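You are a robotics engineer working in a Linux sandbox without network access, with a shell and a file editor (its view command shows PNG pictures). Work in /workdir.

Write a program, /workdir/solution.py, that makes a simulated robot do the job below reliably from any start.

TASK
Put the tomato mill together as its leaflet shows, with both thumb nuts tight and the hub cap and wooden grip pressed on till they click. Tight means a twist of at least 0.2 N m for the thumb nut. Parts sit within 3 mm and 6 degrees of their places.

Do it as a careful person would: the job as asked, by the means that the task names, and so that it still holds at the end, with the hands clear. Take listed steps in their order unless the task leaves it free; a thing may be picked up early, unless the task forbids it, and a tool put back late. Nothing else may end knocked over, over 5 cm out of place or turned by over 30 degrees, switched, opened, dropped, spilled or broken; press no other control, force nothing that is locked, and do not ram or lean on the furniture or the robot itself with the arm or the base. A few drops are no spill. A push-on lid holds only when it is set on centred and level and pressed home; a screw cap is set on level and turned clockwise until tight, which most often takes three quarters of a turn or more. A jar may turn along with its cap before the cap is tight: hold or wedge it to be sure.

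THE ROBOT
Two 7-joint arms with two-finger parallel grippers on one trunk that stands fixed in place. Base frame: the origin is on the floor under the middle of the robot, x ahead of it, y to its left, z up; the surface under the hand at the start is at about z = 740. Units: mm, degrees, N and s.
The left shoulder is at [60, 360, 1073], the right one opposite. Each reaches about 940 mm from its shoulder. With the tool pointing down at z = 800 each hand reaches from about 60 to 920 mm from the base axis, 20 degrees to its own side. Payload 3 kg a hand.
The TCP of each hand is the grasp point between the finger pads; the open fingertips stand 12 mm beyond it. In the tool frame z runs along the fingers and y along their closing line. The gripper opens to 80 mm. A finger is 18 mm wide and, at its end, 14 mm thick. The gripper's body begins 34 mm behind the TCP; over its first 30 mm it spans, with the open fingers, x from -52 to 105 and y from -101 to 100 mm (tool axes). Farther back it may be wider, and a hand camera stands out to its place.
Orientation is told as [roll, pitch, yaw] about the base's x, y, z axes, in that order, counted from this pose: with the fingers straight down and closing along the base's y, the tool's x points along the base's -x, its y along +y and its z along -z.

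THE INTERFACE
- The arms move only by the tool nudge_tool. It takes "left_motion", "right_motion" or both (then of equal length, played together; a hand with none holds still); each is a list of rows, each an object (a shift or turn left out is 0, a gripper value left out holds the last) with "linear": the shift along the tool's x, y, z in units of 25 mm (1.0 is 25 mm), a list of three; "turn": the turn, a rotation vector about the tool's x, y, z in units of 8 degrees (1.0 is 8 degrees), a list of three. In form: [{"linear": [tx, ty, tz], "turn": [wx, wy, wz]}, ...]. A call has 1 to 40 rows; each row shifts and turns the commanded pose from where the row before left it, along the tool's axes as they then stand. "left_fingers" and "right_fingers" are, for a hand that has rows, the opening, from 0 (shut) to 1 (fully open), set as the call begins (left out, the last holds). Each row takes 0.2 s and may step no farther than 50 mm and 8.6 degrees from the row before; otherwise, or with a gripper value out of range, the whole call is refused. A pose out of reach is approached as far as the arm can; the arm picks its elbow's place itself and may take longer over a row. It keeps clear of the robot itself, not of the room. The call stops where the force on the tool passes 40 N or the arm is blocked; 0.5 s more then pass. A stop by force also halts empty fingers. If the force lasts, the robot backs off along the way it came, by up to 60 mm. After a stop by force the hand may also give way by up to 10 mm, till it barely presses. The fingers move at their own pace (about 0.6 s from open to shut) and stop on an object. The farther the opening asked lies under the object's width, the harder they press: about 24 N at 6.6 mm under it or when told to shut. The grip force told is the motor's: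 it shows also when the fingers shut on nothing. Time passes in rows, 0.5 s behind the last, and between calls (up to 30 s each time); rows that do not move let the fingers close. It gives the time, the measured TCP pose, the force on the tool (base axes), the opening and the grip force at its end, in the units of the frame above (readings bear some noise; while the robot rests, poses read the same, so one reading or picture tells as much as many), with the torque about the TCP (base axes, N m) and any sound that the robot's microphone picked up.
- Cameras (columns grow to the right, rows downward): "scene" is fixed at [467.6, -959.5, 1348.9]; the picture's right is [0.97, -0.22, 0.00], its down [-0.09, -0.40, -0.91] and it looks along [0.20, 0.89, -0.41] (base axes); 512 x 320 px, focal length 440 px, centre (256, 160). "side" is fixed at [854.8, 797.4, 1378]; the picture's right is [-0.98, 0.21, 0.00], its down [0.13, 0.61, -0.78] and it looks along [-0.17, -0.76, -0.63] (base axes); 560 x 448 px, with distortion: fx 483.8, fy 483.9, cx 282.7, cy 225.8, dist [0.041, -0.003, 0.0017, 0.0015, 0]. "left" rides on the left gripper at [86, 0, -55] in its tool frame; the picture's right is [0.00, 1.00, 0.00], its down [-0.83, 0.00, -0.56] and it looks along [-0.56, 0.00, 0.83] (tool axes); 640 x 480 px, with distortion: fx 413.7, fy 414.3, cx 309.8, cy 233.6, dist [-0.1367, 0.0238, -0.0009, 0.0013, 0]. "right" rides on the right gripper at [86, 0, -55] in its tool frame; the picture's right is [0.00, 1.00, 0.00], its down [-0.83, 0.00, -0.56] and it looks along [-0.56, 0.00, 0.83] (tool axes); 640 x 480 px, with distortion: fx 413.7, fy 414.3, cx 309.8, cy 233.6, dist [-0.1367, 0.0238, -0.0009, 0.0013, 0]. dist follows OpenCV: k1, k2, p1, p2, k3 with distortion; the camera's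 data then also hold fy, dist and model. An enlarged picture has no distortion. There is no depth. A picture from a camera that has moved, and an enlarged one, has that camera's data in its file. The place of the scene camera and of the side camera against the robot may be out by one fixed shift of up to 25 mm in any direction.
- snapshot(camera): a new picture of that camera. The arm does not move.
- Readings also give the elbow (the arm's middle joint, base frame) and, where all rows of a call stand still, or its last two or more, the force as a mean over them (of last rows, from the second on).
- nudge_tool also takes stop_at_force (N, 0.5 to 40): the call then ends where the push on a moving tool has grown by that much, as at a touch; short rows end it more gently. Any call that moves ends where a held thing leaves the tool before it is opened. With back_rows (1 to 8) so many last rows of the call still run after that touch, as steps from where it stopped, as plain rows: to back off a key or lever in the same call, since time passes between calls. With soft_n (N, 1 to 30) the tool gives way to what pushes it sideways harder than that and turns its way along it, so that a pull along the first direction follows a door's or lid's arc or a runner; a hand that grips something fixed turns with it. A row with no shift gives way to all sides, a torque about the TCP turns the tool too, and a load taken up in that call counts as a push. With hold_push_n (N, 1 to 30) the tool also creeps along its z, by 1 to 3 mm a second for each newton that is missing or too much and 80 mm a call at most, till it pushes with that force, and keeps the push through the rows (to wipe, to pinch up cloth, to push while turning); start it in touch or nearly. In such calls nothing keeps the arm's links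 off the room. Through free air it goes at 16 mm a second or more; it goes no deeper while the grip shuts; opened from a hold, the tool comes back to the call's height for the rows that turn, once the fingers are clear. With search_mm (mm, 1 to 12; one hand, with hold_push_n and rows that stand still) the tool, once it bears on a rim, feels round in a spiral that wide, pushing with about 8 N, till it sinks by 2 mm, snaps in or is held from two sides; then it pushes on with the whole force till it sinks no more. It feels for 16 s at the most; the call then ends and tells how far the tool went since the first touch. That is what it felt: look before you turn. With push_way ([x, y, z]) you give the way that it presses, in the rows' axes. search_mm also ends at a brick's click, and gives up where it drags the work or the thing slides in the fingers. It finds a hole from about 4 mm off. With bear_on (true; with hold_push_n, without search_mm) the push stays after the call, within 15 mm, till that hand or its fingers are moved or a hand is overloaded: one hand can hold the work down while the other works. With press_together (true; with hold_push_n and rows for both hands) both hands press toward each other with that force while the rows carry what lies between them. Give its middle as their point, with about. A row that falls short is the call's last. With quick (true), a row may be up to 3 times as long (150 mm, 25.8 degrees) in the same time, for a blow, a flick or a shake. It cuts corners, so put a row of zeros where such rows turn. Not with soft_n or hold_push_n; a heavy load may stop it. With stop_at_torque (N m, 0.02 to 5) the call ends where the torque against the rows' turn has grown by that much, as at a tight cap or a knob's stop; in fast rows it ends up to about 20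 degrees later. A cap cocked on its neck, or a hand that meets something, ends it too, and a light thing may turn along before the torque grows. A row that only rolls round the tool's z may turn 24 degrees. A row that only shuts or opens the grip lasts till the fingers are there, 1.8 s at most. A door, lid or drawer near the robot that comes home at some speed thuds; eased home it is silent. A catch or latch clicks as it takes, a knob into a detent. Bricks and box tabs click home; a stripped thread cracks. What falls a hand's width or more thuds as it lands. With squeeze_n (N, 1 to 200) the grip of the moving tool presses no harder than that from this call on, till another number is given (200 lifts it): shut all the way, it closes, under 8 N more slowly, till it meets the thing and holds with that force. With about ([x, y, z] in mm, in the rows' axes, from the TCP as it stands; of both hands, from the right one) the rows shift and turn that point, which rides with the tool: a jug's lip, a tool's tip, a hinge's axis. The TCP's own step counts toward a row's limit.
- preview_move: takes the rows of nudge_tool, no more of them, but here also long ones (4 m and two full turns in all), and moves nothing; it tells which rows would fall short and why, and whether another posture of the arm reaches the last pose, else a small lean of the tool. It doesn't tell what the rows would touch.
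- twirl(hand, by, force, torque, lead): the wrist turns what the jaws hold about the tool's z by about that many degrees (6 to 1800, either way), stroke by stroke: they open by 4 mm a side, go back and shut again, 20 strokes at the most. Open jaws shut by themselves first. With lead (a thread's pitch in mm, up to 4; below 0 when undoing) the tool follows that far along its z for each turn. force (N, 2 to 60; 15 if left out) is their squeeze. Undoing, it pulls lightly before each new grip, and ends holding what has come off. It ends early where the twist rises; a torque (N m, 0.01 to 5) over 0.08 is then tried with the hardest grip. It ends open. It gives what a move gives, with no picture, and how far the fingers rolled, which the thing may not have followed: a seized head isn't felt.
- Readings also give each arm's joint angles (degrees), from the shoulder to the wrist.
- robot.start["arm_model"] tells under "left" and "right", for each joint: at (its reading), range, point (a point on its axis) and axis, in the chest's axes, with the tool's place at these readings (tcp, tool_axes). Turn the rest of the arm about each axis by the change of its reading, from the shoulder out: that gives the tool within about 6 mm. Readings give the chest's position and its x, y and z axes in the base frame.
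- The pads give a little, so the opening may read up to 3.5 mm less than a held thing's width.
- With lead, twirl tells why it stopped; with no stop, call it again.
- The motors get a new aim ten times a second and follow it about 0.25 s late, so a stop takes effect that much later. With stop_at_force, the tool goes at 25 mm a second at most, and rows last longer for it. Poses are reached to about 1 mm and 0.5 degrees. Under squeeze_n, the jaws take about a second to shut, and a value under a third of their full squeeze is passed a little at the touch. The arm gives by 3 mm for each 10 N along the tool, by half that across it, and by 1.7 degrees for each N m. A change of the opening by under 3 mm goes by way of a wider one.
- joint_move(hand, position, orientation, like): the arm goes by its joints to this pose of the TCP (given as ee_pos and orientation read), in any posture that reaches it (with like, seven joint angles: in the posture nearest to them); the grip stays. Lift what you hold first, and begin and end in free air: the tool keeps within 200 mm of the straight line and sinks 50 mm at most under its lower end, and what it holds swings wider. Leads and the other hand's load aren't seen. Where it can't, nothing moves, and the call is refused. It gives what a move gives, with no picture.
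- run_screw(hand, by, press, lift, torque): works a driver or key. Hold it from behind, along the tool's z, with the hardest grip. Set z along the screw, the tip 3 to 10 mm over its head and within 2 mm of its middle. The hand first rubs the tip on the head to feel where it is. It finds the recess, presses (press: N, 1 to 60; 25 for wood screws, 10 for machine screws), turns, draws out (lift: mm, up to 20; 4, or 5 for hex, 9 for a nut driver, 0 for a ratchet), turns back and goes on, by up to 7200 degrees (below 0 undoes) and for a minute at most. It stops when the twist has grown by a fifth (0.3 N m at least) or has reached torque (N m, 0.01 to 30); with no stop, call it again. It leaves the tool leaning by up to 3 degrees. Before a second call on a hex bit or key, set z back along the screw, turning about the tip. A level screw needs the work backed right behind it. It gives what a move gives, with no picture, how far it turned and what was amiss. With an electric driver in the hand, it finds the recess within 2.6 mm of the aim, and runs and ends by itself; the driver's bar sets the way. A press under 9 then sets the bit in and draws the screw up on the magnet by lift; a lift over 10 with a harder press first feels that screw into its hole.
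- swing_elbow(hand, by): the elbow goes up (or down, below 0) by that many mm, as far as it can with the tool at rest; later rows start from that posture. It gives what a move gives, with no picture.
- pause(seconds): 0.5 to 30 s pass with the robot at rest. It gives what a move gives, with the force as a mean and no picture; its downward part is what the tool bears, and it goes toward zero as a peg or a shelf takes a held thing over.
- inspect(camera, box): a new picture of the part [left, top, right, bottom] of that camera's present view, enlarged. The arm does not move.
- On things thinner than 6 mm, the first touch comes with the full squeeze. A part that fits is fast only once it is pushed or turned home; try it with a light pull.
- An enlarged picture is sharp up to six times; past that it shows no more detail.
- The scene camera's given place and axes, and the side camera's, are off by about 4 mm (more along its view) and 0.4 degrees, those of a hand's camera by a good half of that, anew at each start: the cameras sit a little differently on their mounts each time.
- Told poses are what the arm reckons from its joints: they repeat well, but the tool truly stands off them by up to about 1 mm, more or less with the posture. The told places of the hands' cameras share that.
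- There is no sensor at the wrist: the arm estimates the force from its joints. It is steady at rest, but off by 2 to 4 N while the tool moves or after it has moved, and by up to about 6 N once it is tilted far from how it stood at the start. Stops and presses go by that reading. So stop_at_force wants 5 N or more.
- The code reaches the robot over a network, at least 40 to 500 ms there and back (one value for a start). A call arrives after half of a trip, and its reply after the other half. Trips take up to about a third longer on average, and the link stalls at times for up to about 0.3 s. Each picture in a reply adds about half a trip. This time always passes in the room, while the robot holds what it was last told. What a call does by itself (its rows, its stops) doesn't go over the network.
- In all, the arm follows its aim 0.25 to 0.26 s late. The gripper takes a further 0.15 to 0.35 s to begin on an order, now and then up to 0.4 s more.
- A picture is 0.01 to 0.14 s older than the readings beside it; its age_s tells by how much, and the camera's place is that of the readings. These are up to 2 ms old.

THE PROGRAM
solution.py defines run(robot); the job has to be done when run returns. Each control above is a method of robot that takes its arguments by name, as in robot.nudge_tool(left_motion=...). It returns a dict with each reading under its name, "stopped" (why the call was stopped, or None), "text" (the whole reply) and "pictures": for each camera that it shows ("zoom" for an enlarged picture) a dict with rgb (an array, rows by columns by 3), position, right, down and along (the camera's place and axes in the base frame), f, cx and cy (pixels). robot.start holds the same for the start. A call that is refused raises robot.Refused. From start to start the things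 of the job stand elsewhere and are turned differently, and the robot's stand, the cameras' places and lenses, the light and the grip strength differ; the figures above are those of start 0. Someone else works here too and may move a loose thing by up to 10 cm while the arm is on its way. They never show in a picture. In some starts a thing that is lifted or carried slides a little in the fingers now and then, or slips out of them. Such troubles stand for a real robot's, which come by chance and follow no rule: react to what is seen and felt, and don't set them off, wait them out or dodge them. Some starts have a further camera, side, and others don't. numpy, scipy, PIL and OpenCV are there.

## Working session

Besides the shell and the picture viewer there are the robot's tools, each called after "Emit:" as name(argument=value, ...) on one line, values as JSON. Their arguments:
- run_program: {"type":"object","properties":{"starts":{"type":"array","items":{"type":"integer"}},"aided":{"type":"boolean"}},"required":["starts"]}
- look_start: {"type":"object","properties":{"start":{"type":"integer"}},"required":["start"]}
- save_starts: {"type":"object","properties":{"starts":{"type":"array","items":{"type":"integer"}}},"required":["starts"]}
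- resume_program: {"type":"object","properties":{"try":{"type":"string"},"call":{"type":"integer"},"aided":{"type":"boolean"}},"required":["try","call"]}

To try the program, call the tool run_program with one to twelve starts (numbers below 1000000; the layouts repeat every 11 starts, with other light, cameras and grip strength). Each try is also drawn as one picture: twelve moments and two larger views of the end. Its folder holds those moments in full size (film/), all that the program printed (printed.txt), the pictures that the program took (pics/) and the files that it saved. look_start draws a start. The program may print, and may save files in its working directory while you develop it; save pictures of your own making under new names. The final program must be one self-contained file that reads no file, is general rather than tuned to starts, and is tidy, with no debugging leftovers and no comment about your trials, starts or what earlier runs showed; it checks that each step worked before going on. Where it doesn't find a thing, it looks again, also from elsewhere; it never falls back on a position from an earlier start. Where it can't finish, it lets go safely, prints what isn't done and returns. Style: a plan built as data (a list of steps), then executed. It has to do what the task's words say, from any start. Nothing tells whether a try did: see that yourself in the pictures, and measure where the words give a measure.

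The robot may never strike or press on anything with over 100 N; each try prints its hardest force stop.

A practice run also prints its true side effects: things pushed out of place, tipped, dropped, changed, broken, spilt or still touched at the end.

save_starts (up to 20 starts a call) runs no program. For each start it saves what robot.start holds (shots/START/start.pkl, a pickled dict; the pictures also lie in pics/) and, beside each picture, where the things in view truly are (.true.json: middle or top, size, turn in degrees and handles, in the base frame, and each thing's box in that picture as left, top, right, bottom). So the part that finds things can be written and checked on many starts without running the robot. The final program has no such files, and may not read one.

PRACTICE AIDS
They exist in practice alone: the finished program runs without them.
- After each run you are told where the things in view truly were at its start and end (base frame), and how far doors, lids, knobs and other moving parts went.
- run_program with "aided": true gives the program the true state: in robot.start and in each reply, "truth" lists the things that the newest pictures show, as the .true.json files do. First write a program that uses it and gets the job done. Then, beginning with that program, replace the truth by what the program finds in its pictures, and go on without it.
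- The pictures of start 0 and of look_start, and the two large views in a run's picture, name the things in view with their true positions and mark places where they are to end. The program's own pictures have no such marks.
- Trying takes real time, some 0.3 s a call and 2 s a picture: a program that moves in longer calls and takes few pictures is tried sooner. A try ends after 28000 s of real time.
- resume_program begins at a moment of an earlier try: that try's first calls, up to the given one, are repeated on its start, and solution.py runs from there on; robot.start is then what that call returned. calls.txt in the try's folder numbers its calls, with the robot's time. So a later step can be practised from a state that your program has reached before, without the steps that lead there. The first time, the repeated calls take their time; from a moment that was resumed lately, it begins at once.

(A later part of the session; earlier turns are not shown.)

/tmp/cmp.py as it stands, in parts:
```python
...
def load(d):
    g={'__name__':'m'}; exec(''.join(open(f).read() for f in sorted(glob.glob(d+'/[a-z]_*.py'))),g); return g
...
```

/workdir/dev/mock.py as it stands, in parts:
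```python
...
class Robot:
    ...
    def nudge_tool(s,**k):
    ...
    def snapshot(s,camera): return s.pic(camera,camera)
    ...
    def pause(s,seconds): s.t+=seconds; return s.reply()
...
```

```bash
cd /workdir; cat dev/wrap.py; cat dev/lg.py; ls runs; grep -h -A0 "twirl" runs/026_start2*/log.txt | cut -c1-420 | head -40
```

```text
# ================= development wrapper
import sys, time, pickle, traceback
_KIND={'mill stand':'stand','catch cup':'cup','mill bowl':'bowl','sieve disc':'sieve','paddle spindle':'spindle','steel spring':'spring','bridge bar':'bridge','spacer sleeve':'sleeve','crank arm':'crank','thumb nut':'nut','hub cap':'cap','wooden grip':'grip'}
class _D: best=None; t=0.0; n=0; calls=0; truth=[]; fits=[]; log=None; job=None; depth=0
def _log(*a):
    _D.log.write('%6.1f #%d '%(_D.t,_D.calls)+' '*_D.depth+' '.join(str(x) for x in a)+'\n'); _D.log.flush()
def _r(v,n=1): return '('+','.join('%.*f'%(n,x) for x in np.ravel(v))+')'
def _kind(shape): return next((k for k in SHAPES if SHAPES[k] is shape),'FINGER' if shape is FINGER else 'PALM')
def _true(kind,at):
    c=[t for t in _D.truth if _KIND.get(t['name'])==kind]
    if not c: return ''
    t=min(c,key=lambda t:np.linalg.norm(np.array(t['centre'])-at))
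    return 'TRUE %s y%s t%s z%s'%(_r(t['centre'],0),t['yaw'],t['tilt'],_r(t['foot_top_z'],0))
_call=Hand.call
def _hcall(self,control,**k):
    try: r=_call(self,control,**k)
    except Exception as e:
        _log('REFUSED',control,self.name,str(e)[:300]); raise
    _D.t=r.get('time_s',_D.t); _D.calls+=1
    if r.get('pictures'):
        _D.n+=len(r['pictures'])
        if r.get('truth'): _D.truth=r['truth']
    n=self.name
    if control=='twirl': _log('twirl',{a:b for a,b in k.items() if a!='hand'},[l for l in r['text'].split('\n') if not l.startswith(('left_','right_','chest','time'))],_r(r[n+'_ee_pos']),r[n+'_width'],'T',_r(r[n+'_torque'],2),'STOP',r['stopped'])
    elif control=='joint_move': _log('JOINT_MOVE',n,_r(r[n+'_ee_pos']),_r(r[n+'_joint angles'],0),r['stopped'])
    elif control=='preview_move':
        if 'fall short' in r['text']: _log('preview',n,r['text'][:260].replace('\n',' '))
    elif control=='nudge_tool':
        extra={a:(round(b,2) if isinstance(b,float) else b) for a,b in k.items() if not a.endswith('_motion')}
        _log('.',n[0],len(k[n+'_motion']),extra or '',_r(r[n+'_ee_pos']),_r(r[n+'_orientation']),'F',_r(r[n+'_force']),('T'+_r(r[n+'_torque'],2)) if 'stop_at_torque' in k else '','w',r[n+'_width'],('J'+_r(r[n+'_joint angles'],0)) if len(k[n+'_motion'])>7 and 'stop_at_force' not in k or r['stopped'] and 'blocked' in r['stopped'] else '',('STOP '+r['stopped'][:110]) if r['stopped'] else '',('HEARD '+str(r['heard'])) if r.get('heard') else '')
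    return r
Hand.call=_hcall
_look=Hand.look
def _hlook(self,points=None):
    v=_look(self,points); v.serial=_D.n; v.zoom=points is not None; return v
Hand.look=_hlook
_fit=fit
def fit(bodies,views,spread,others=(),spans=(5,2,1),axes=None,near=None):
    r=_fit(bodies,views,spread,others,spans,axes,near)
    f=sys._getframe(1); names=[]
    while f and len(names)<3:
        if not f.f_code.co_name.startswith('<') and f.f_code.co_name not in('g','best_fit'): names.append(f.f_code.co_name)
        f=f.f_back
    who,up=names[:2]
    if who=='fit_after': who,up=names[1:]
    if up=='sightings' or names[2]=='search': return r
    if who=='fit_turn':
        _D.turns=getattr(_D,'turns',[])+[r]
        if len(_D.turns)==5:
            b=best_fit(_D.turns); _D.turns=[]; _log('turn',up,_kind(bodies[0][0]),'e%.2f c%.2f s%.2f'%b[1:],'y%.1f t%.1f'%(heading(b.pose[:3,0]),tilt_of(b.pose)),_true(_kind(bodies[0][0]),b.pose[:3,3]))
        return r
    k=_kind(bodies[0][0]); names=lambda bs:[(_kind(s),T) for s,T in bs]
    _D.fits.append(dict(t=_D.t,who=who,up=up,bodies=names(bodies),others=names(others),spread=spread,spans=spans,axes=axes,near=near is not None,result=tuple(r),
        views=[dict(serial=v.serial,zoom=v.zoom,hand=v.hand,tool=v.tool,opening=v.opening,camera=v.camera,grey=v.grey,blockers=names(v.blockers)) for v in views]))
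    d=(r.pose-bodies[0][1])[:3,3]
    multi=who in('see_held','fit_on_guide') or up=='turned_best'
    if multi and _D.best and _D.best[0]==(who,_D.calls) and _D.best[1]>=r.quality: return r
    _D.best=((who,_D.calls),r.quality)
    if up!='recheck' or (r.shown>.3 and (r.quality<.4 or flat(d)>2.5)):
        _log('fit%d'%(len(_D.fits)-1),who,up if who=='refit' else '',k+'+'*(len(bodies)>1)+'~'*(near is not None),[v.hand[0]+str(v.serial) for v in views],'e%.2f c%.2f s%.2f'%r[1:],'d',_r(d),_r(turn_of(r.pose@inverse(bodies[0][1]))),'mid',_r(apply(r.pose,bodies[0][0].middle)),'y%.1f t%.1f'%(heading(r.pose[:3,0]),tilt_of(r.pose)),_true(k,r.pose[:3,3]))
    return r
def _trace(cls,name,result=False):
    f=getattr(cls,name)
    def g(self,*a,**k):
        _log('>',name,*[x.kind if hasattr(x,'kind') else x.name if hasattr(x,'name') else x.hand.name if hasattr(x,'hand') and hasattr(x.hand,'name') else '' for x in a]); _D.depth+=1
        try:
            r=f(self,*a,**k)
            if result: _log('<',name,_r(r))
            return r
        except Trouble as e:
            if not hasattr(e,'logged'): e.logged=1; _log('TROUBLE',e)
            raise
        finally:
            _D.depth-=1
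            if name=='carry_out': pickle.dump(_D.fits,open('fits.pkl','wb'))
    setattr(cls,name,g)
for _n in _TRACED:
    if hasattr(Job,_n.rstrip('=')): _trace(Job,_n.rstrip('='),_n.endswith('='))
_search=Bench.search
_sightings=Bench.sightings
def _rec(self,views,missing):
    _D.fits.append(dict(t=_D.t,who='search',missing=missing,parts=[(p.kind,p.pose,p.fitted) for p in self.parts],views=[dict(serial=v.serial,zoom=v.zoom,hand=v.hand,tool=v.tool,opening=v.opening,camera=v.camera,grey=v.grey,blockers=[(_kind(s),T) for s,T in v.blockers]) for v in views]))
def _bsearch(self,sweeps):
    before=self.missing(); _search(self,sweeps)
    _log('search: missing',[p.kind for p in self.missing()]); _rec(self,sweeps[0].views,[p.kind for p in before])
def _bsight(self,part,sweeps,rests,*a):
    r=_sightings(self,part,sweeps,rests,*a)
    if sys._getframe(1).f_code.co_name!='search':
        _rec(self,sweeps[0].views,[part.kind]); at=apply(r[0].fit.pose,part.shape.middle) if r else np.zeros(3)
        _log('sightings%d'%(len(_D.fits)-1),part.kind,' | '.join('%s t%d m%.2f sc%.2f q%.2f'%(_r(apply(x.fit.pose,part.shape.middle),0),tilt_of(x.fit.pose),x.merit,x.score,x.fit.quality) for x in r[:3]),_true(part.kind,at))
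    return r
Bench.search=_bsearch; Bench.sightings=_bsight
_run=run
def run(robot):
    _D.log=open('log.txt','w')
    try: _run(robot)
    except Exception:
        print(traceback.format_exc()[-1500:]); _log(traceback.format_exc())
    pickle.dump(_D.fits,open('fits.pkl','wb'))
    print('sim time %.0f, calls %d, cpu %.0f'%(_D.t,_D.calls,time.process_time()))
DROPS={}
_rng=None
_follow=Hand.follow
def _hfollow(self,poses,**k):
    if getattr(_D,'arm',None) is not None and self.held and not k and len(poses)>=5:
        n=max(1,int(round(_D.arm*len(poses)))); _D.arm=None
        _follow(self,poses[:n]); rest=(poses[n:n+2]+[poses[-1]]*2)[:2]; part=self.held
        _log('DROP',part.kind,'row',n,'of',len(poses),'from',_r(apply(self.tool@self.carried,part.shape.middle),0),'mill',_r(_D.job.bench.mill[:2,3],0))
        self.call('nudge_tool',**self.rows(rest),**{self.name+'_fingers':min((self.width+12)/80,1)}); self.aim=rest[-1]
        self.call('nudge_tool',**self.rows([self.aim]*3),**{self.name+'_fingers':0.0})
        self.held,part.pose=None,None
        raise Trouble(f'the {part.kind} was dropped by the harness')
    return _follow(self,poses,**k)
Hand.follow=_hfollow
_fetch=Job.fetch
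def _hfetch(self,step):
    global _rng
    r=_fetch(self,step); _D.job=self
    if _rng is None: _rng=np.random.default_rng(int(abs(self.left.robot.start['left_ee_pos'][0]*1000+self.left.robot.start['left_ee_pos'][1]*10)))
    seen=_D.__dict__.get('seen',[])
    if step not in seen and _rng.random()<DROPS.get(step.kind,DROPS.get('*',0)): _D.arm=_rng.uniform(*DROPS.get('range',(0,1)))
    _D.seen=seen+[step]
    if step not in seen and step.kind in DROPS.get('topple',()):
        hand=self.left; part=hand.held; at=self.free_spot(hand).release.tool[:3,3]; rel=self.bench.relief([part]); opts=[]
        for yaw in range(-180,180,20):
            for h in (30,45,60,80,110):
                T=tool_pose(at+h*Z,yaw)@pose(turn=(0,DROPS['topple'][step.kind],0))
                if hand.strain(T)<20 and hand.strain(tool_pose(at+h*Z,yaw))<20 and rel.gap(np.vstack([apply(T,hand_points(60)),hand.forearm(T),part.points(T@hand.carried)]),10)>6: opts.append((h+.05*abs(wrap(yaw-yaw_of(hand.aim)))+hand.strain(T),h,yaw,T))
        if opts:
            _,h,yaw,T=min(opts,key=lambda o:o[0]); self.travel(hand,T); hand.move([T],20)
            _log('DROP',part.kind,'from',_r(apply(hand.tool@hand.carried,part.shape.middle),0),'tilt',round(tilt_of(hand.tool@hand.carried)))
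            hand.held,part.pose=None,None; hand.fingers(60); hand.move([raised(hand.aim,60)])
            raise Trouble(f'the {part.kind} was toppled by the harness')
    return r
Job.fetch=_hfetch
_carry=Job.carry_out
def _hcarry(self,step):
    r=_carry(self,step)
    if DROPS and not r:
        _log('GAVE UP',step.kind); print('GAVE UP',step.kind)
        if step.kind in('spring','nut','grip','cap','sleeve'):
            self.bench.parts=[p for p in self.bench.parts if p.pose is not None or p.kind!=step.kind]; return True
    return r
Job.carry_out=_hcarry
import sys,re
# lg.py run a b [regex to drop]: compact log lines a..b
r,a,b=sys.argv[1],int(sys.argv[2]),int(sys.argv[3]); drop=sys.argv[4] if len(sys.argv)>4 else r'> gap|> line_up|> lower|> lift|< lift'
def c(l):
    l=re.sub(r' +',' ',l.strip()); l=re.sub(r'^(\d+)\.\d #\d+',r'\1',l); l=re.sub(r'STOP stopped in row (\d+) \(\w+ hand\): the force on the tool changed.*',r'TOUCH\1',l); l=re.sub(r'; the commanded.*','',l); l=re.sub(r'stopped in row (\d+) \(\w+ hand\): ',r'r\1 ',l)
    l=re.sub(r"\{'\w+_fingers': ([\d.]+)\}",r'f\1',l); l=re.sub(r"\{'stop_at_force': ([\d.]+)\}",r's\1',l); l=l.replace("'",'').replace('-0.0','0').replace('0.0,','0,').replace(',0.0)',',0)')
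    l=re.sub(r' z\(\d+,\d+\)','',l)
    return l[:260]
L=open(f'/workdir/runs/{r}/log.txt').read().split('\n')[a-1:b]
print('\n'.join(c(l) for l in L if not re.search(drop,l)))
002_start0
003_start0
004_start0
005_start0
006_start0
007_start0
008_start0
008_start1
008_start10
008_start13
008_start2
008_start3
008_start4
008_start5
008_start6
008_start7
008_start8
008_start9
009_start0
010_start0
011_start0
012_start0
013_start0
014_start0
015_start0
016_start0
017_start1
017_start4
017_start7
018_start1
018_start2
018_start3
018_start4
018_start5
018_start6
018_start7
018_start8
019_start2
020_start10
020_start11
020_start12
020_start2
020_start4
020_start9
021_start11
021_start12
021_start13
021_start14
021_start2
021_start9
022_start2
023_start14
023_start15
023_start16
023_start17
023_start18
023_start2
024_start16
024_start3
025_start9
026_start20
026_start21
026_start22
026_start23
026_start24
026_start25
027_start13
027_start16
027_start19
028_start13
028_start16
028_start19
029_start16
030_start26
030_start27
030_start28
030_start29
1137.9 #537   twirl {'by': 1800, 'force': 25, 'torque': 0.35, 'lead': 1.25} ['fingers rolled: 1080.0', 'strokes: 7'] (771.4,42.1,921.3) 40.6 T (-0.23,-0.01,0.06) STOP None
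--
1204.6 #539   twirl {'by': 1800, 'force': 25, 'torque': 0.35, 'lead': 1.25} ['fingers rolled: 900.0', 'strokes: 6'] (771.7,40.9,916.5) 40.6 T (0.01,0.17,0.08) STOP None
--
1268.6 #541   twirl {'by': 1800, 'force': 25, 'torque': 0.35, 'lead': 1.25} ['fingers rolled: 323.0', 'strokes: 7'] (771.9,40.4,916.4) 40.9 T (0.05,0.16,0.13) STOP None
--
1321.2 #543   twirl {'by': 1800, 'force': 25, 'torque': 0.35, 'lead': 1.25} ['fingers rolled: 351.0', 'strokes: 6', 'stopped: the twist at the wrist rose to the torque asked for'] (771.6,40.1,916.2) 40.6 T (0.10,0.18,0.23) STOP the twist at the wrist rose to the torque asked for
--
1434.8 #573   twirl {'by': 1800, 'force': 25, 'torque': 0.35, 'lead': 1.25} ['fingers rolled: 1080.0', 'strokes: 7'] (783.0,196.5,920.4) 40.6 T (0.10,0.05,0.09) STOP None
--
1502.4 #575   twirl {'by': 1800, 'force': 25, 'torque': 0.35, 'lead': 1.25} ['fingers rolled: 900.0', 'strokes: 6'] (782.3,196.8,918.8) 40.6 T (-0.03,-0.12,0.18) STOP None
--
1550.5 #577   twirl {'by': 1800, 'force': 25, 'torque': 0.35, 'lead': 1.25} ['fingers rolled: 230.0', 'strokes: 5', 'stopped: the twist at the wrist rose to the torque asked for'] (782.7,196.8,917.1) 40.6 T (-0.04,0.14,0.28) STOP the twist at the wrist rose to the torque asked for
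--
 642.9 #398   twirl {'by': 1800, 'force': 25, 'torque': 0.35, 'lead': 1.25} ['fingers rolled: 1090.0', 'strokes: 7'] (768.7,39.4,921.3) 41.2 T (-0.07,0.05,-0.08) STOP None
--
 708.2 #400   twirl {'by': 1800, 'force': 25, 'torque': 0.35, 'lead': 1.25} ['fingers rolled: 900.0', 'strokes: 6'] (767.7,40.2,917.7) 41.2 T (-0.20,0.19,-0.03) STOP None
--
 769.3 #402   twirl {'by': 1800, 'force': 25, 'torque': 0.35, 'lead': 1.25} ['fingers rolled: 364.0', 'strokes: 6', 'stopped: the twist at the wrist rose to the torque asked for'] (767.6,39.0,916.1) 41.4 T (0.10,0.05,-0.11) STOP the twist at the wrist rose to the torque asked for
--
 876.8 #432   twirl {'by': 1800, 'force': 25, 'torque': 0.35, 'lead': 1.25} ['fingers rolled: 1080.0', 'strokes: 7'] (750.7,194.4,922.5) 41.2 T (0.03,0.04,-0.18) STOP None
--
 941.9 #434   twirl {'by': 1800, 'force': 25, 'torque': 0.35, 'lead': 1.25} ['fingers rolled: 900.0', 'strokes: 6'] (750.7,194.3,918.3) 41.2 T (0.08,-0.17,-0.02) STOP None
--
1006.3 #436   twirl {'by': 1800, 'force': 25, 'torque': 0.35, 'lead': 1.25} ['fingers rolled: 455.0', 'strokes: 7', 'stopped: the twist at the wrist rose to the torque asked for'] (750.5,194.5,918.0) 40.6 T (-0.02,-0.04,-0.13) STOP the twist at the wrist rose to the torque asked for
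--
 755.5 #411   twirl {'by': 1800, 'force': 25, 'torque': 0.35, 'lead': 1.25} ['fingers rolled: 1080.0', 'strokes: 7'] (775.3,55.3,919.4) 40.8 T (0.15,0.11,0.23) STOP None
--
 821.2 #413   twirl {'by': 1800, 'force': 25, 'torque': 0.35, 'lead': 1.25} ['fingers rolled: 900.0', 'strokes: 6'] (775.6,54.7,917.6) 40.7 T (0.09,-0.04,0.36) STOP None
--
 860.7 #415   twirl {'by': 1800, 'force': 25, 'torque': 0.35, 'lead': 1.25} ['fingers rolled: 238.0', 'strokes: 4', 'stopped: the twist at the wrist rose to the torque asked for'] (775.2,54.1,917.0) 40.6 T (0.16,0.15,0.03) STOP the twist at the wrist rose to the torque asked for
--
 998.3 #462   twirl {'by': 1800, 'force': 25, 'torque': 0.35, 'lead': 1.25} ['fingers rolled: 1090.0', 'strokes: 7'] (770.0,211.2,920.9) 41.2 T (0.31,0.08,0.02) STOP None
--
1062.8 #464   twirl {'by': 1800, 'force': 25, 'torque': 0.35, 'lead': 1.25} ['fingers rolled: 900.0', 'strokes: 6'] (769.8,211.0,917.5) 40.9 T (0.29,0.11,0.10) STOP None
--
1129.3 #466   twirl {'by': 1800, 'force': 25, 'torque': 0.35, 'lead': 1.25} ['fingers rolled: 608.0', 'strokes: 6', 'stopped: the twist at the wrist rose to the torque asked for'] (769.6,210.6,917.3) 40.6 T (0.23,-0.01,0.06) STOP the twist at the wrist rose to the torque asked for
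--
 610.1 #339   twirl {'by': 1800, 'force': 25, 'torque': 0.35, 'lead': 1.25} ['fingers rolled: 1090.0', 'strokes: 7'] (770.1,49.9,920.5) 41.0 T (-0.12,-0.10,-0.09) STOP None
--
```

```bash
cd /workdir; python3 - <<'E'
from PIL import Image, ImageDraw
import json
n=['400_zoom','405_zoom','448_left','450_left','461_zoom','465_zoom','486_zoom','489_zoom','557_zoom']
W=Image.new('RGB',(1440,1080))
for i,k in enumerate(n):
    im=Image.open(f'runs/030_start29/pics/{k}.png').convert('RGB').resize((480,360)); ImageDraw.Draw(im).text((4,4),k,fill='yellow'); W.paste(im,(i%3*480,i//3*360))
    j=json.load(open(f'runs/030_start29/pics/{k}.json')); print(k,j.get('position'))
W.save('/tmp/v.png')
E
cat runs/030_start29/pics/405_zoom.json; grep -h -A12 "twirl.*stopped" runs/026_start2[01]/log.txt | cut -c1-260 | head -60
```

```text
400_zoom [704.5, 99.1, 1000.0]
405_zoom [704.1, 99.0, 981.9]
448_left [562.5, 299.3, 1105.0]
450_left [562.4, 132.6, 1105.8]
461_zoom [585.2, 126.0, 1089.4]
465_zoom [715.9, 112.8, 1016.4]
486_zoom [583.0, 125.2, 1090.0]
489_zoom [699.4, 98.1, 1016.6]
557_zoom [582.6, 124.9, 1090.8]
{"position": [704.1, 99.0, 981.9], "right": [0.6445, 0.7646, 0.0029], "down": [0.6434, -0.5444, 0.5382], "along": [0.4131, -0.345, -0.8428], "f": 681.3, "cx": 316.9, "cy": 37.8, "age_s": 0.018}1321.2 #543   twirl {'by': 1800, 'force': 25, 'torque': 0.35, 'lead': 1.25} ['fingers rolled: 351.0', 'strokes: 6', 'stopped: the twist at the wrist rose to the torque asked for'] (771.6,40.1,916.2) 40.6 T (0.10,0.18,0.23) STOP the twist at the wrist rose to t
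1321.2 #543   > twist  
1324.7 #544    . l 13  (771.8,42.1,917.2) (0.0,0.0,20.1) F (-0.2,1.0,1.2)  w 40.6 J(27,54,-5,58,4,68,42)  
1326.5 #545    . l 3 {'left_fingers': 0.0} (772.0,41.0,917.3) (-0.1,0.0,19.8) F (0.1,-2.1,0.8)  w 26.1   
1329.0 #546    . l 16 {'stop_at_torque': 0.55} (772.0,40.8,917.3) (-0.2,0.0,3.6) F (1.6,-0.3,-0.4) T(0.19,0.15,0.23) w 25.8 J(25,54,-2,58,2,68,27) STOP stopped in row 5 (left hand): the torque grew by the amount asked; the commanded pose is now the measured on
1330.5 #547    . l 2 {'left_fingers': 0.51} (771.9,40.8,917.3) (-0.3,0.0,3.7) F (1.2,1.5,0.1)  w 40.6   
1330.5 #547    < twist (1.0)
1330.5 #547   > twist  
1331.9 #548    . l 3  (771.8,42.0,917.5) (0.2,0.1,20.3) F (-0.2,0.2,-0.4)  w 40.6   
1333.8 #549    . l 3 {'left_fingers': 0.0} (771.7,41.1,917.2) (-0.2,0.0,20.1) F (1.8,-1.6,0.1)  w 26.1   
1336.1 #550    . l 16 {'stop_at_torque': 0.2} (771.2,40.8,917.3) (-0.1,0.1,6.2) F (-0.7,0.6,1.6) T(-0.08,0.14,0.16) w 25.5 J(26,54,-2,58,2,68,30) STOP stopped in row 5 (left hand): the torque grew by the amount asked; the commanded pose is now the measured one
1337.5 #551    . l 2 {'left_fingers': 0.51} (771.2,40.7,917.2) (-0.2,0.1,6.2) F (0.9,-0.2,0.5)  w 40.6   
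1337.5 #551    < twist (1.0)
--
1550.5 #577   twirl {'by': 1800, 'force': 25, 'torque': 0.35, 'lead': 1.25} ['fingers rolled: 230.0', 'strokes: 5', 'stopped: the twist at the wrist rose to the torque asked for'] (782.7,196.8,917.1) 40.6 T (-0.04,0.14,0.28) STOP the twist at the wrist rose to
1550.5 #577   > twist  
1551.8 #578    . l 2  (783.8,196.6,917.2) (0.1,0.1,19.7) F (-0.4,1.1,1.0)  w 40.6   
1553.6 #579    . l 3 {'left_fingers': 0.0} (783.6,197.1,917.1) (0.2,0.1,20.0) F (-0.8,3.5,0.5)  w 26.1   
1556.5 #580    . l 16 {'stop_at_torque': 0.55} (783.6,196.6,917.1) (0.2,0.2,-5.2) F (-0.4,1.8,0.3) T(-0.03,0.20,0.07) w 25.5 J(13,44,-0,75,-0,61,8) STOP stopped in row 8 (left hand): the torque grew by the amount asked; the commanded pose is now the measured o
1558.1 #581    . l 2 {'left_fingers': 0.51} (783.6,196.6,917.1) (0.1,0.2,-5.1) F (-0.3,1.0,0.1)  w 40.6   
1558.1 #581    < twist (1.0)
1558.1 #581   > twist  
1559.8 #582    . l 4  (783.4,196.1,917.3) (0.0,0.1,20.3) F (-0.7,1.6,0.8)  w 40.6   
1561.7 #583    . l 3 {'left_fingers': 0.0} (783.2,196.8,917.3) (0.0,0.1,20.3) F (-1.5,2.8,0.0)  w 25.8   
1562.8 #584    . l 16 {'stop_at_torque': 0.2} (783.3,196.9,917.3) (0.1,0.1,19.4) F (0.1,2.4,1.0) T(-0.07,0.06,0.10) w 25.8 J(16,44,-4,75,3,61,30) STOP stopped in row 2 (left hand): the torque grew by the amount asked; the commanded pose is now the measured one
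1564.5 #585    . l 2 {'left_fingers': 0.51} (783.3,196.9,917.3) (0.0,0.2,19.5) F (-0.5,2.4,1.2)  w 40.9   
1564.5 #585    < twist (1.0)
--
 769.3 #402   twirl {'by': 1800, 'force': 25, 'torque': 0.35, 'lead': 1.25} ['fingers rolled: 364.0', 'strokes: 6', 'stopped: the twist at the wrist rose to the torque asked for'] (767.6,39.0,916.1) 41.4 T (0.10,0.05,-0.11) STOP the twist at the wrist rose to 
 769.3 #402   > twist  
 771.8 #403    . l 10  (769.1,39.0,917.5) (0.1,0.3,20.2) F (-0.3,1.0,1.4)  w 41.4 J(27,54,-5,58,4,68,43)  
 773.4 #404    . l 3 {'left_fingers': 0.0} (768.9,39.5,917.4) (0.1,0.3,20.1) F (-1.5,0.4,1.6)  w 26.0   
 778.3 #405    . l 16 {'stop_at_torque': 0.55} (768.2,38.6,917.5) (-0.3,0.2,-43.3) F (-5.0,-2.0,1.8) T(0.00,0.04,0.24) w 26.0 J(21,54,5,58,-4,68,-17)  
 779.9 #406    . l 2 {'left_fingers': 0.51} (768.2,38.6,917.5) (-0.2,0.2,-43.4) F (-1.6,0.3,2.1)  w 41.2   
 779.9 #406    < twist (0.0)
 779.9 #406   > twist  
 782.3 #407    . l 9  (768.9,39.2,918.1) (-0.1,0.0,20.0) F (-2.1,0.5,-0.2)  w 41.2 J(27,54,-4,59,4,68,43)  
 783.9 #408    . l 3 {'left_fingers': 0.0} (768.9,39.5,917.1) (-0.1,0.0,20.1) F (0.5,-0.1,0.4)  w 26.0   
 784.7 #409    . l 16 {'stop_at_torque': 0.2} (768.8,39.4,917.1) (-0.1,0.0,19.5) F (-1.2,0.1,0.1) T(-0.22,-0.06,-0.25) w 26.0 J(27,54,-4,59,4,67,42) STOP stopped in row 2 (left hand): the torque grew by the amount asked; the commanded pose is now the measured 
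 785.9 #410    . l 2 {'left_fingers': 0.51} (768.8,39.5,917.2) (-0.1,0.0,19.7) F (-1.5,0.0,0.0)  w 40.9   
 785.9 #410    < twist (1.0)
--
1006.3 #436   twirl {'by': 1800, 'force': 25, 'torque': 0.35, 'lead': 1.25} ['fingers rolled: 455.0', 'strokes: 7', 'stopped: the twist at the wrist rose to the torque asked for'] (750.5,194.5,918.0) 40.6 T (-0.02,-0.04,-0.13) STOP the twist at the wrist rose 
1006.3 #436   > twist  
1008.4 #437    . l 7  (751.8,193.5,917.6) (0.0,0.1,19.7) F (-1.1,1.3,1.7)  w 40.6   
1010.3 #438    . l 3 {'left_fingers': 0.0} (751.2,195.2,917.6) (0.1,0.1,19.7) F (-1.7,2.9,1.7)  w 25.5   
1015.7 #439    . l 16 {'stop_at_torque': 0.55} (751.9,193.7,917.9) (-0.1,-0.1,-43.9) F (0.1,-0.3,1.3) T(0.17,0.01,0.01) w 26.0 J(7,38,8,86,-6,56,-27)  
1017.0 #440    . l 2 {'left_fingers': 0.51} (751.9,193.7,917.8) (-0.1,-0.1,-44.0) F (-1.2,-0.3,0.9)  w 40.9   
1017.0 #440    < twist (0.0)
1017.0 #440   > twist  
1019.4 #441    . l 9  (752.1,194.0,917.6) (-0.2,-0.1,20.2) F (-1.0,0.3,2.2)  w 40.9 J(16,38,-3,86,2,56,32)  
1021.0 #442    . l 3 {'left_fingers': 0.0} (751.8,195.1,917.2) (-0.1,-0.1,19.9) F (-3.5,2.2,3.3)  w 26.0   
1022.9 #443    . l 16 {'stop_at_torque': 0.2} (751.6,194.8,917.2) (0.1,0.2,5.1) F (-1.0,0.7,2.0) T(0.20,-0.02,-0.17) w 25.5 J(14,38,-0,86,0,56,18) STOP stopped in row 6 (left hand): the torque grew by the amount asked; the commanded pose is now the measured on
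1024.1 #444    . l 2 {'left_fingers': 0.51} (751.5,194.7,917.2) (0.1,0.2,5.1) F (-1.1,-0.1,1.2)  w 40.6   
1024.1 #444    < twist (1.0)
```

View /tmp/v.png

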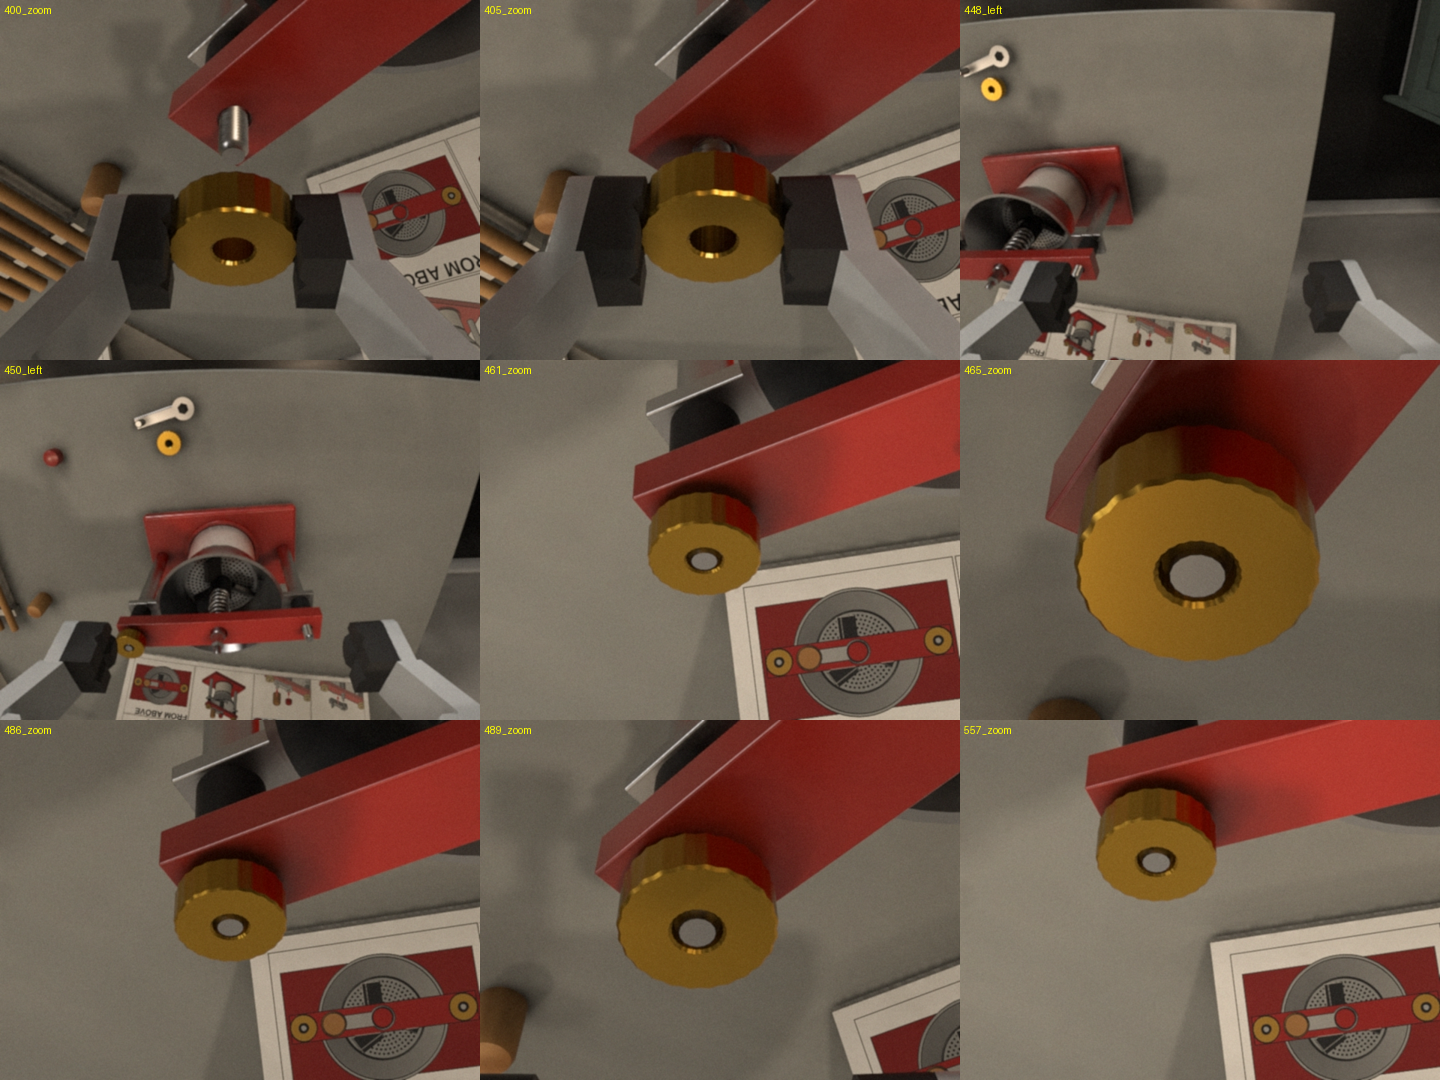

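```bash
cd /workdir; cat > solution.py <<'E'
import numpy as np
def run(robot):
    last={'r':robot.start}
    print(robot.start['text'][:900])
    def show(tag,r):
        last['r']=r
        print(tag,'pos',np.round(r['left_ee_pos'],1),'yaw',r['left_orientation'][2],'F',r['left_force'],'T',r['left_torque'],'w',r['left_width'],'g',r['left_gripper_force'],'t',r['time_s'],(r['stopped'] or '')[:50])
    def turn(tag,deg,n,still=0,**k):
        rows=[{'turn':[0,0,deg/8/n]}]*n+[{}]*still
        show(tag,robot.nudge_tool(left_motion=rows,**k))
    def yaw_to(y):
        d=last['r']['left_orientation'][2]-y
        turn('to%d'%y,d,int(abs(d)/8)+1)
    def fing(o): show('fing',robot.nudge_tool(left_motion=[{}]*3,left_fingers=o))
    def truth():
        r=robot.snapshot(camera='scene')
        r2=robot.snapshot(camera='left')
        seen={}
        for t in r.get('truth',[])+r2.get('truth',[]):
            if t['name'] in('mill stand','thumb nut') and t['centre'][2]>800: seen[t['name']]=(t['centre'],t['yaw'])
        print('   TRUTH',seen)
    truth()
    yaw_to(20)
    print('--- free')
    for i in range(6): turn('free',4,1)
    show('pause',robot.pause(seconds=1))
    for th in (0.05,0.1,0.15,0.2):
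        yaw_to(20); fing(0.51); turn('free stop %.2f'%th,64,16,stop_at_torque=th)
    print('--- gripped')
    for rep in range(2):
        yaw_to(20); show('pause',robot.pause(seconds=1)); fing(0); show('pause',robot.pause(seconds=1))
        for i in range(6): turn('grip',1,1)
        for i in range(5): turn('grip',4,1)
        show('pause',robot.pause(seconds=1))
        fing(0.51); show('pause',robot.pause(seconds=1)); truth()
    for th in (0.1,0.15,0.2,0.25):
        yaw_to(20); fing(0); turn('grip stop %.2f'%th,64,16,stop_at_torque=th); fing(0.51)
    truth()
E
```

```text
(no output)
```

Emit:
resume_program(try="030_start29", call=368, aided=true)

```text
start 29: the program ran to its end; ended at 899 s after 80 calls; force stops 0; side effects: none; picture: runs/031_start29/film.png
truly, at the start (base frame, mm): mill stand middle [826.0, 114.0, 828.0], turned -84.0 degrees; catch cup middle [662.0, 305.0, 766.0], turned -108.0 degrees; mill bowl middle [846.0, 342.0, 765.0], turned -97.0 degrees; sieve disc middle [884.0, -65.0, 750.0], turned -84.0 degrees; paddle spindle middle [764.0, -82.0, 791.0], turned -106.0 degrees; steel spring middle [783.0, -172.0, 760.0], turned -76.0 degrees; bridge bar middle [693.0, 101.0, 746.0], turned -84.0 degrees; spacer sleeve middle [621.0, 206.0, 751.0], turned -126.0 degrees; spacer sleeve middle [617.0, 140.0, 751.0], turned -59.0 degrees; crank arm middle [685.0, -42.0, 754.0], turned -95.0 degrees; thumb nut middle [622.0, 63.0, 747.0], turned 7.0 degrees; thumb nut middle [616.0, 7.0, 747.0], turned -4.0 degrees; hub cap middle [634.0, -83.0, 747.0], turned -55.0 degrees; wooden grip middle [851.0, -160.0, 758.0], turned -73.0 degrees; drying rod middle [810.0, -222.0, 758.0], turned -90.0 degrees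; drying rod middle [810.0, -249.0, 758.0], turned -90.0 degrees
truly, at the end (base frame, mm): mill stand middle [761.0, 121.0, 828.0], turned -85.0 degrees; catch cup middle [761.0, 121.0, 784.0], turned -121.0 degrees; mill bowl middle [761.0, 122.0, 843.0], turned -85.0 degrees; sieve disc middle [761.0, 121.0, 831.0], turned -166.0 degrees; paddle spindle middle [765.0, 121.0, 875.0], turned 151.0 degrees; steel spring middle [760.0, 121.0, 868.0], turned -86.0 degrees; bridge bar middle [761.0, 122.0, 896.0], turned -86.0 degrees; spacer sleeve middle [755.0, 200.0, 879.0], turned -121.0 degrees; spacer sleeve middle [766.0, 44.0, 879.0], turned -55.0 degrees; crank arm middle [591.0, 59.0, 754.0], turned -74.0 degrees; thumb nut middle [622.0, 63.0, 747.0], turned 7.0 degrees; thumb nut middle [767.0, 44.0, 909.0], turned -29.0 degrees; hub cap middle [634.0, -83.0, 747.0], turned -55.0 degrees; wooden grip middle [851.0, -160.0, 758.0], turned -73.0 degrees; drying rod middle [810.0, -222.0, 758.0], turned -90.0 degrees; drying rod middle [810.0, -249.0, 758.0], turned -90.0 degrees
52.2 
grip pos [767.1  43.7 918.4] yaw 2.0 F [1.2, 0.4, 1.6] T [-0.45, -0.1, -0.14] w 26.3 g 20.9 t 853.1 
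grip pos [766.9  43.7 918.2] yaw -1.8 F [-0.1, 1.4, 1.3] T [-0.3, -0.04, -0.16] w 26.3 g 21.1 t 854.0 
grip pos [767.   43.8 918.2] yaw -6.2 F [0.5, 1.0, 1.2] T [0.03, 0.09, -0.21] w 26.0 g 21.2 t 854.9 
pause pos [767.   43.7 918.2] yaw -6.4 F [-0.3, 2.7, 2.3] T [-0.07, 0.15, -0.23] w 26.0 g 21.1 t 856.5 
fing pos [767.   43.7 918.2] yaw -6.4 F [0.2, 1.6, 1.0] T [-0.01, 0.06, -0.22] w 40.9 g 0.0 t 858.2 
pause pos [767.   43.7 918.2] yaw -6.4 F [0.2, 1.4, 1.0] T [0.02, 0.07, -0.26] w 40.9 g 0.0 t 860.0 
   TRUTH {'mill stand': ([761.0, 122.0, 828.0], -85.0), 'thumb nut': ([767.0, 44.0, 909.0], -27.0)}
to20 pos [767.1  43.8 918.3] yaw 20.4 F [1.0, 2.3, 1.2] T [-0.34, 0.02, -0.34] w 40.9 g 0.0 t 861.9 
fing pos [767.   43.7 918.3] yaw 20.3 F [1.6, 2.0, 1.2] T [-0.5, -0.16, -0.45] w 25.8 g 21.0 t 863.6 
grip stop 0.10 pos [767.   43.8 918.4] yaw -43.3 F [0.8, 1.6, 1.7] T [-0.12, -0.12, -0.22] w 25.8 g 21.0 t 867.9 
fing pos [767.   43.7 918.4] yaw -43.9 F [1.0, 1.1, 1.4] T [-0.1, -0.02, -0.36] w 40.6 g 0.2 t 869.5 
to20 pos [766.6  44.7 917.7] yaw 20.5 F [0.8, 0.9, 0.7] T [-0.07, -0.03, -0.24] w 40.6 g 0.0 t 871.8 
fing pos [766.8  43.8 918. ] yaw 20.2 F [1.9, -1.0, 1.2] T [-0.09, 0.03, -0.22] w 25.8 g 21.0 t 873.3 
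grip stop 0.15 pos [766.4  44.  917.9] yaw -43.7 F [-4.0, 2.0, 1.2] T [-0.44, -0.08, -0.17] w 25.8 g 21.0 t 877.2 
fing pos [766.7  44.3 918.1] yaw -43.7 F [-0.2, 2.7, 0.6] T [-0.22, 0.0, -0.26] w 40.6 g 0.1 t 878.9 
to20 pos [766.9  44.3 918.2] yaw 19.8 F [0.9, 1.6, 0.4] T [-0.14, -0.05, -0.39] w 40.6 g 0.1 t 881.3 
fing pos [767.   43.9 918.4] yaw 19.6 F [1.0, 0.5, 0.7] T [-0.2, -0.08, -0.45] w 25.8 g 20.9 t 883.1 
grip stop 0.20 pos [766.9  43.5 918.4] yaw -44.0 F [3.2, -2.3, 0.7] T [-0.43, 0.0, -0.12] w 25.8 g 20.8 t 887.0 
fing pos [766.9  43.4 918.4] yaw -44.0 F [-0.2, 2.0, 0.8] T [-0.34, -0.11, -0.23] w 40.6 g 0.1 t 889.1 
to20 pos [766.9  44.  917.8] yaw 20.1 F [-0.9, 1.1, 0.7] T [-0.21, -0.17, -0.38] w 40.6 g 0.1 t 891.6 
fing pos [766.9  43.8 917.9] yaw 19.8 F [-2.0, 1.4, 2.1] T [-0.27, -0.06, -0.26] w 25.8 g 20.8 t 893.2 
grip stop 0.25 pos [766.3  44.  917.9] yaw -44.0 F [0.2, -1.9, 2.0] T [0.09, 0.06, -0.37] w 25.8 g 20.9 t 897.1 
fing pos [767.3  44.3 918.1] yaw -44.0 F [0.2, 0.8, 2.1] T [0.07, 0.07, -0.43] w 40.6 g 0.1 t 898.8 
   TRUTH {'mill stand': ([761.0, 121.0, 828.0], -85.0), 'thumb nut': ([767.0, 44.0, 909.0], -29.0)}
```

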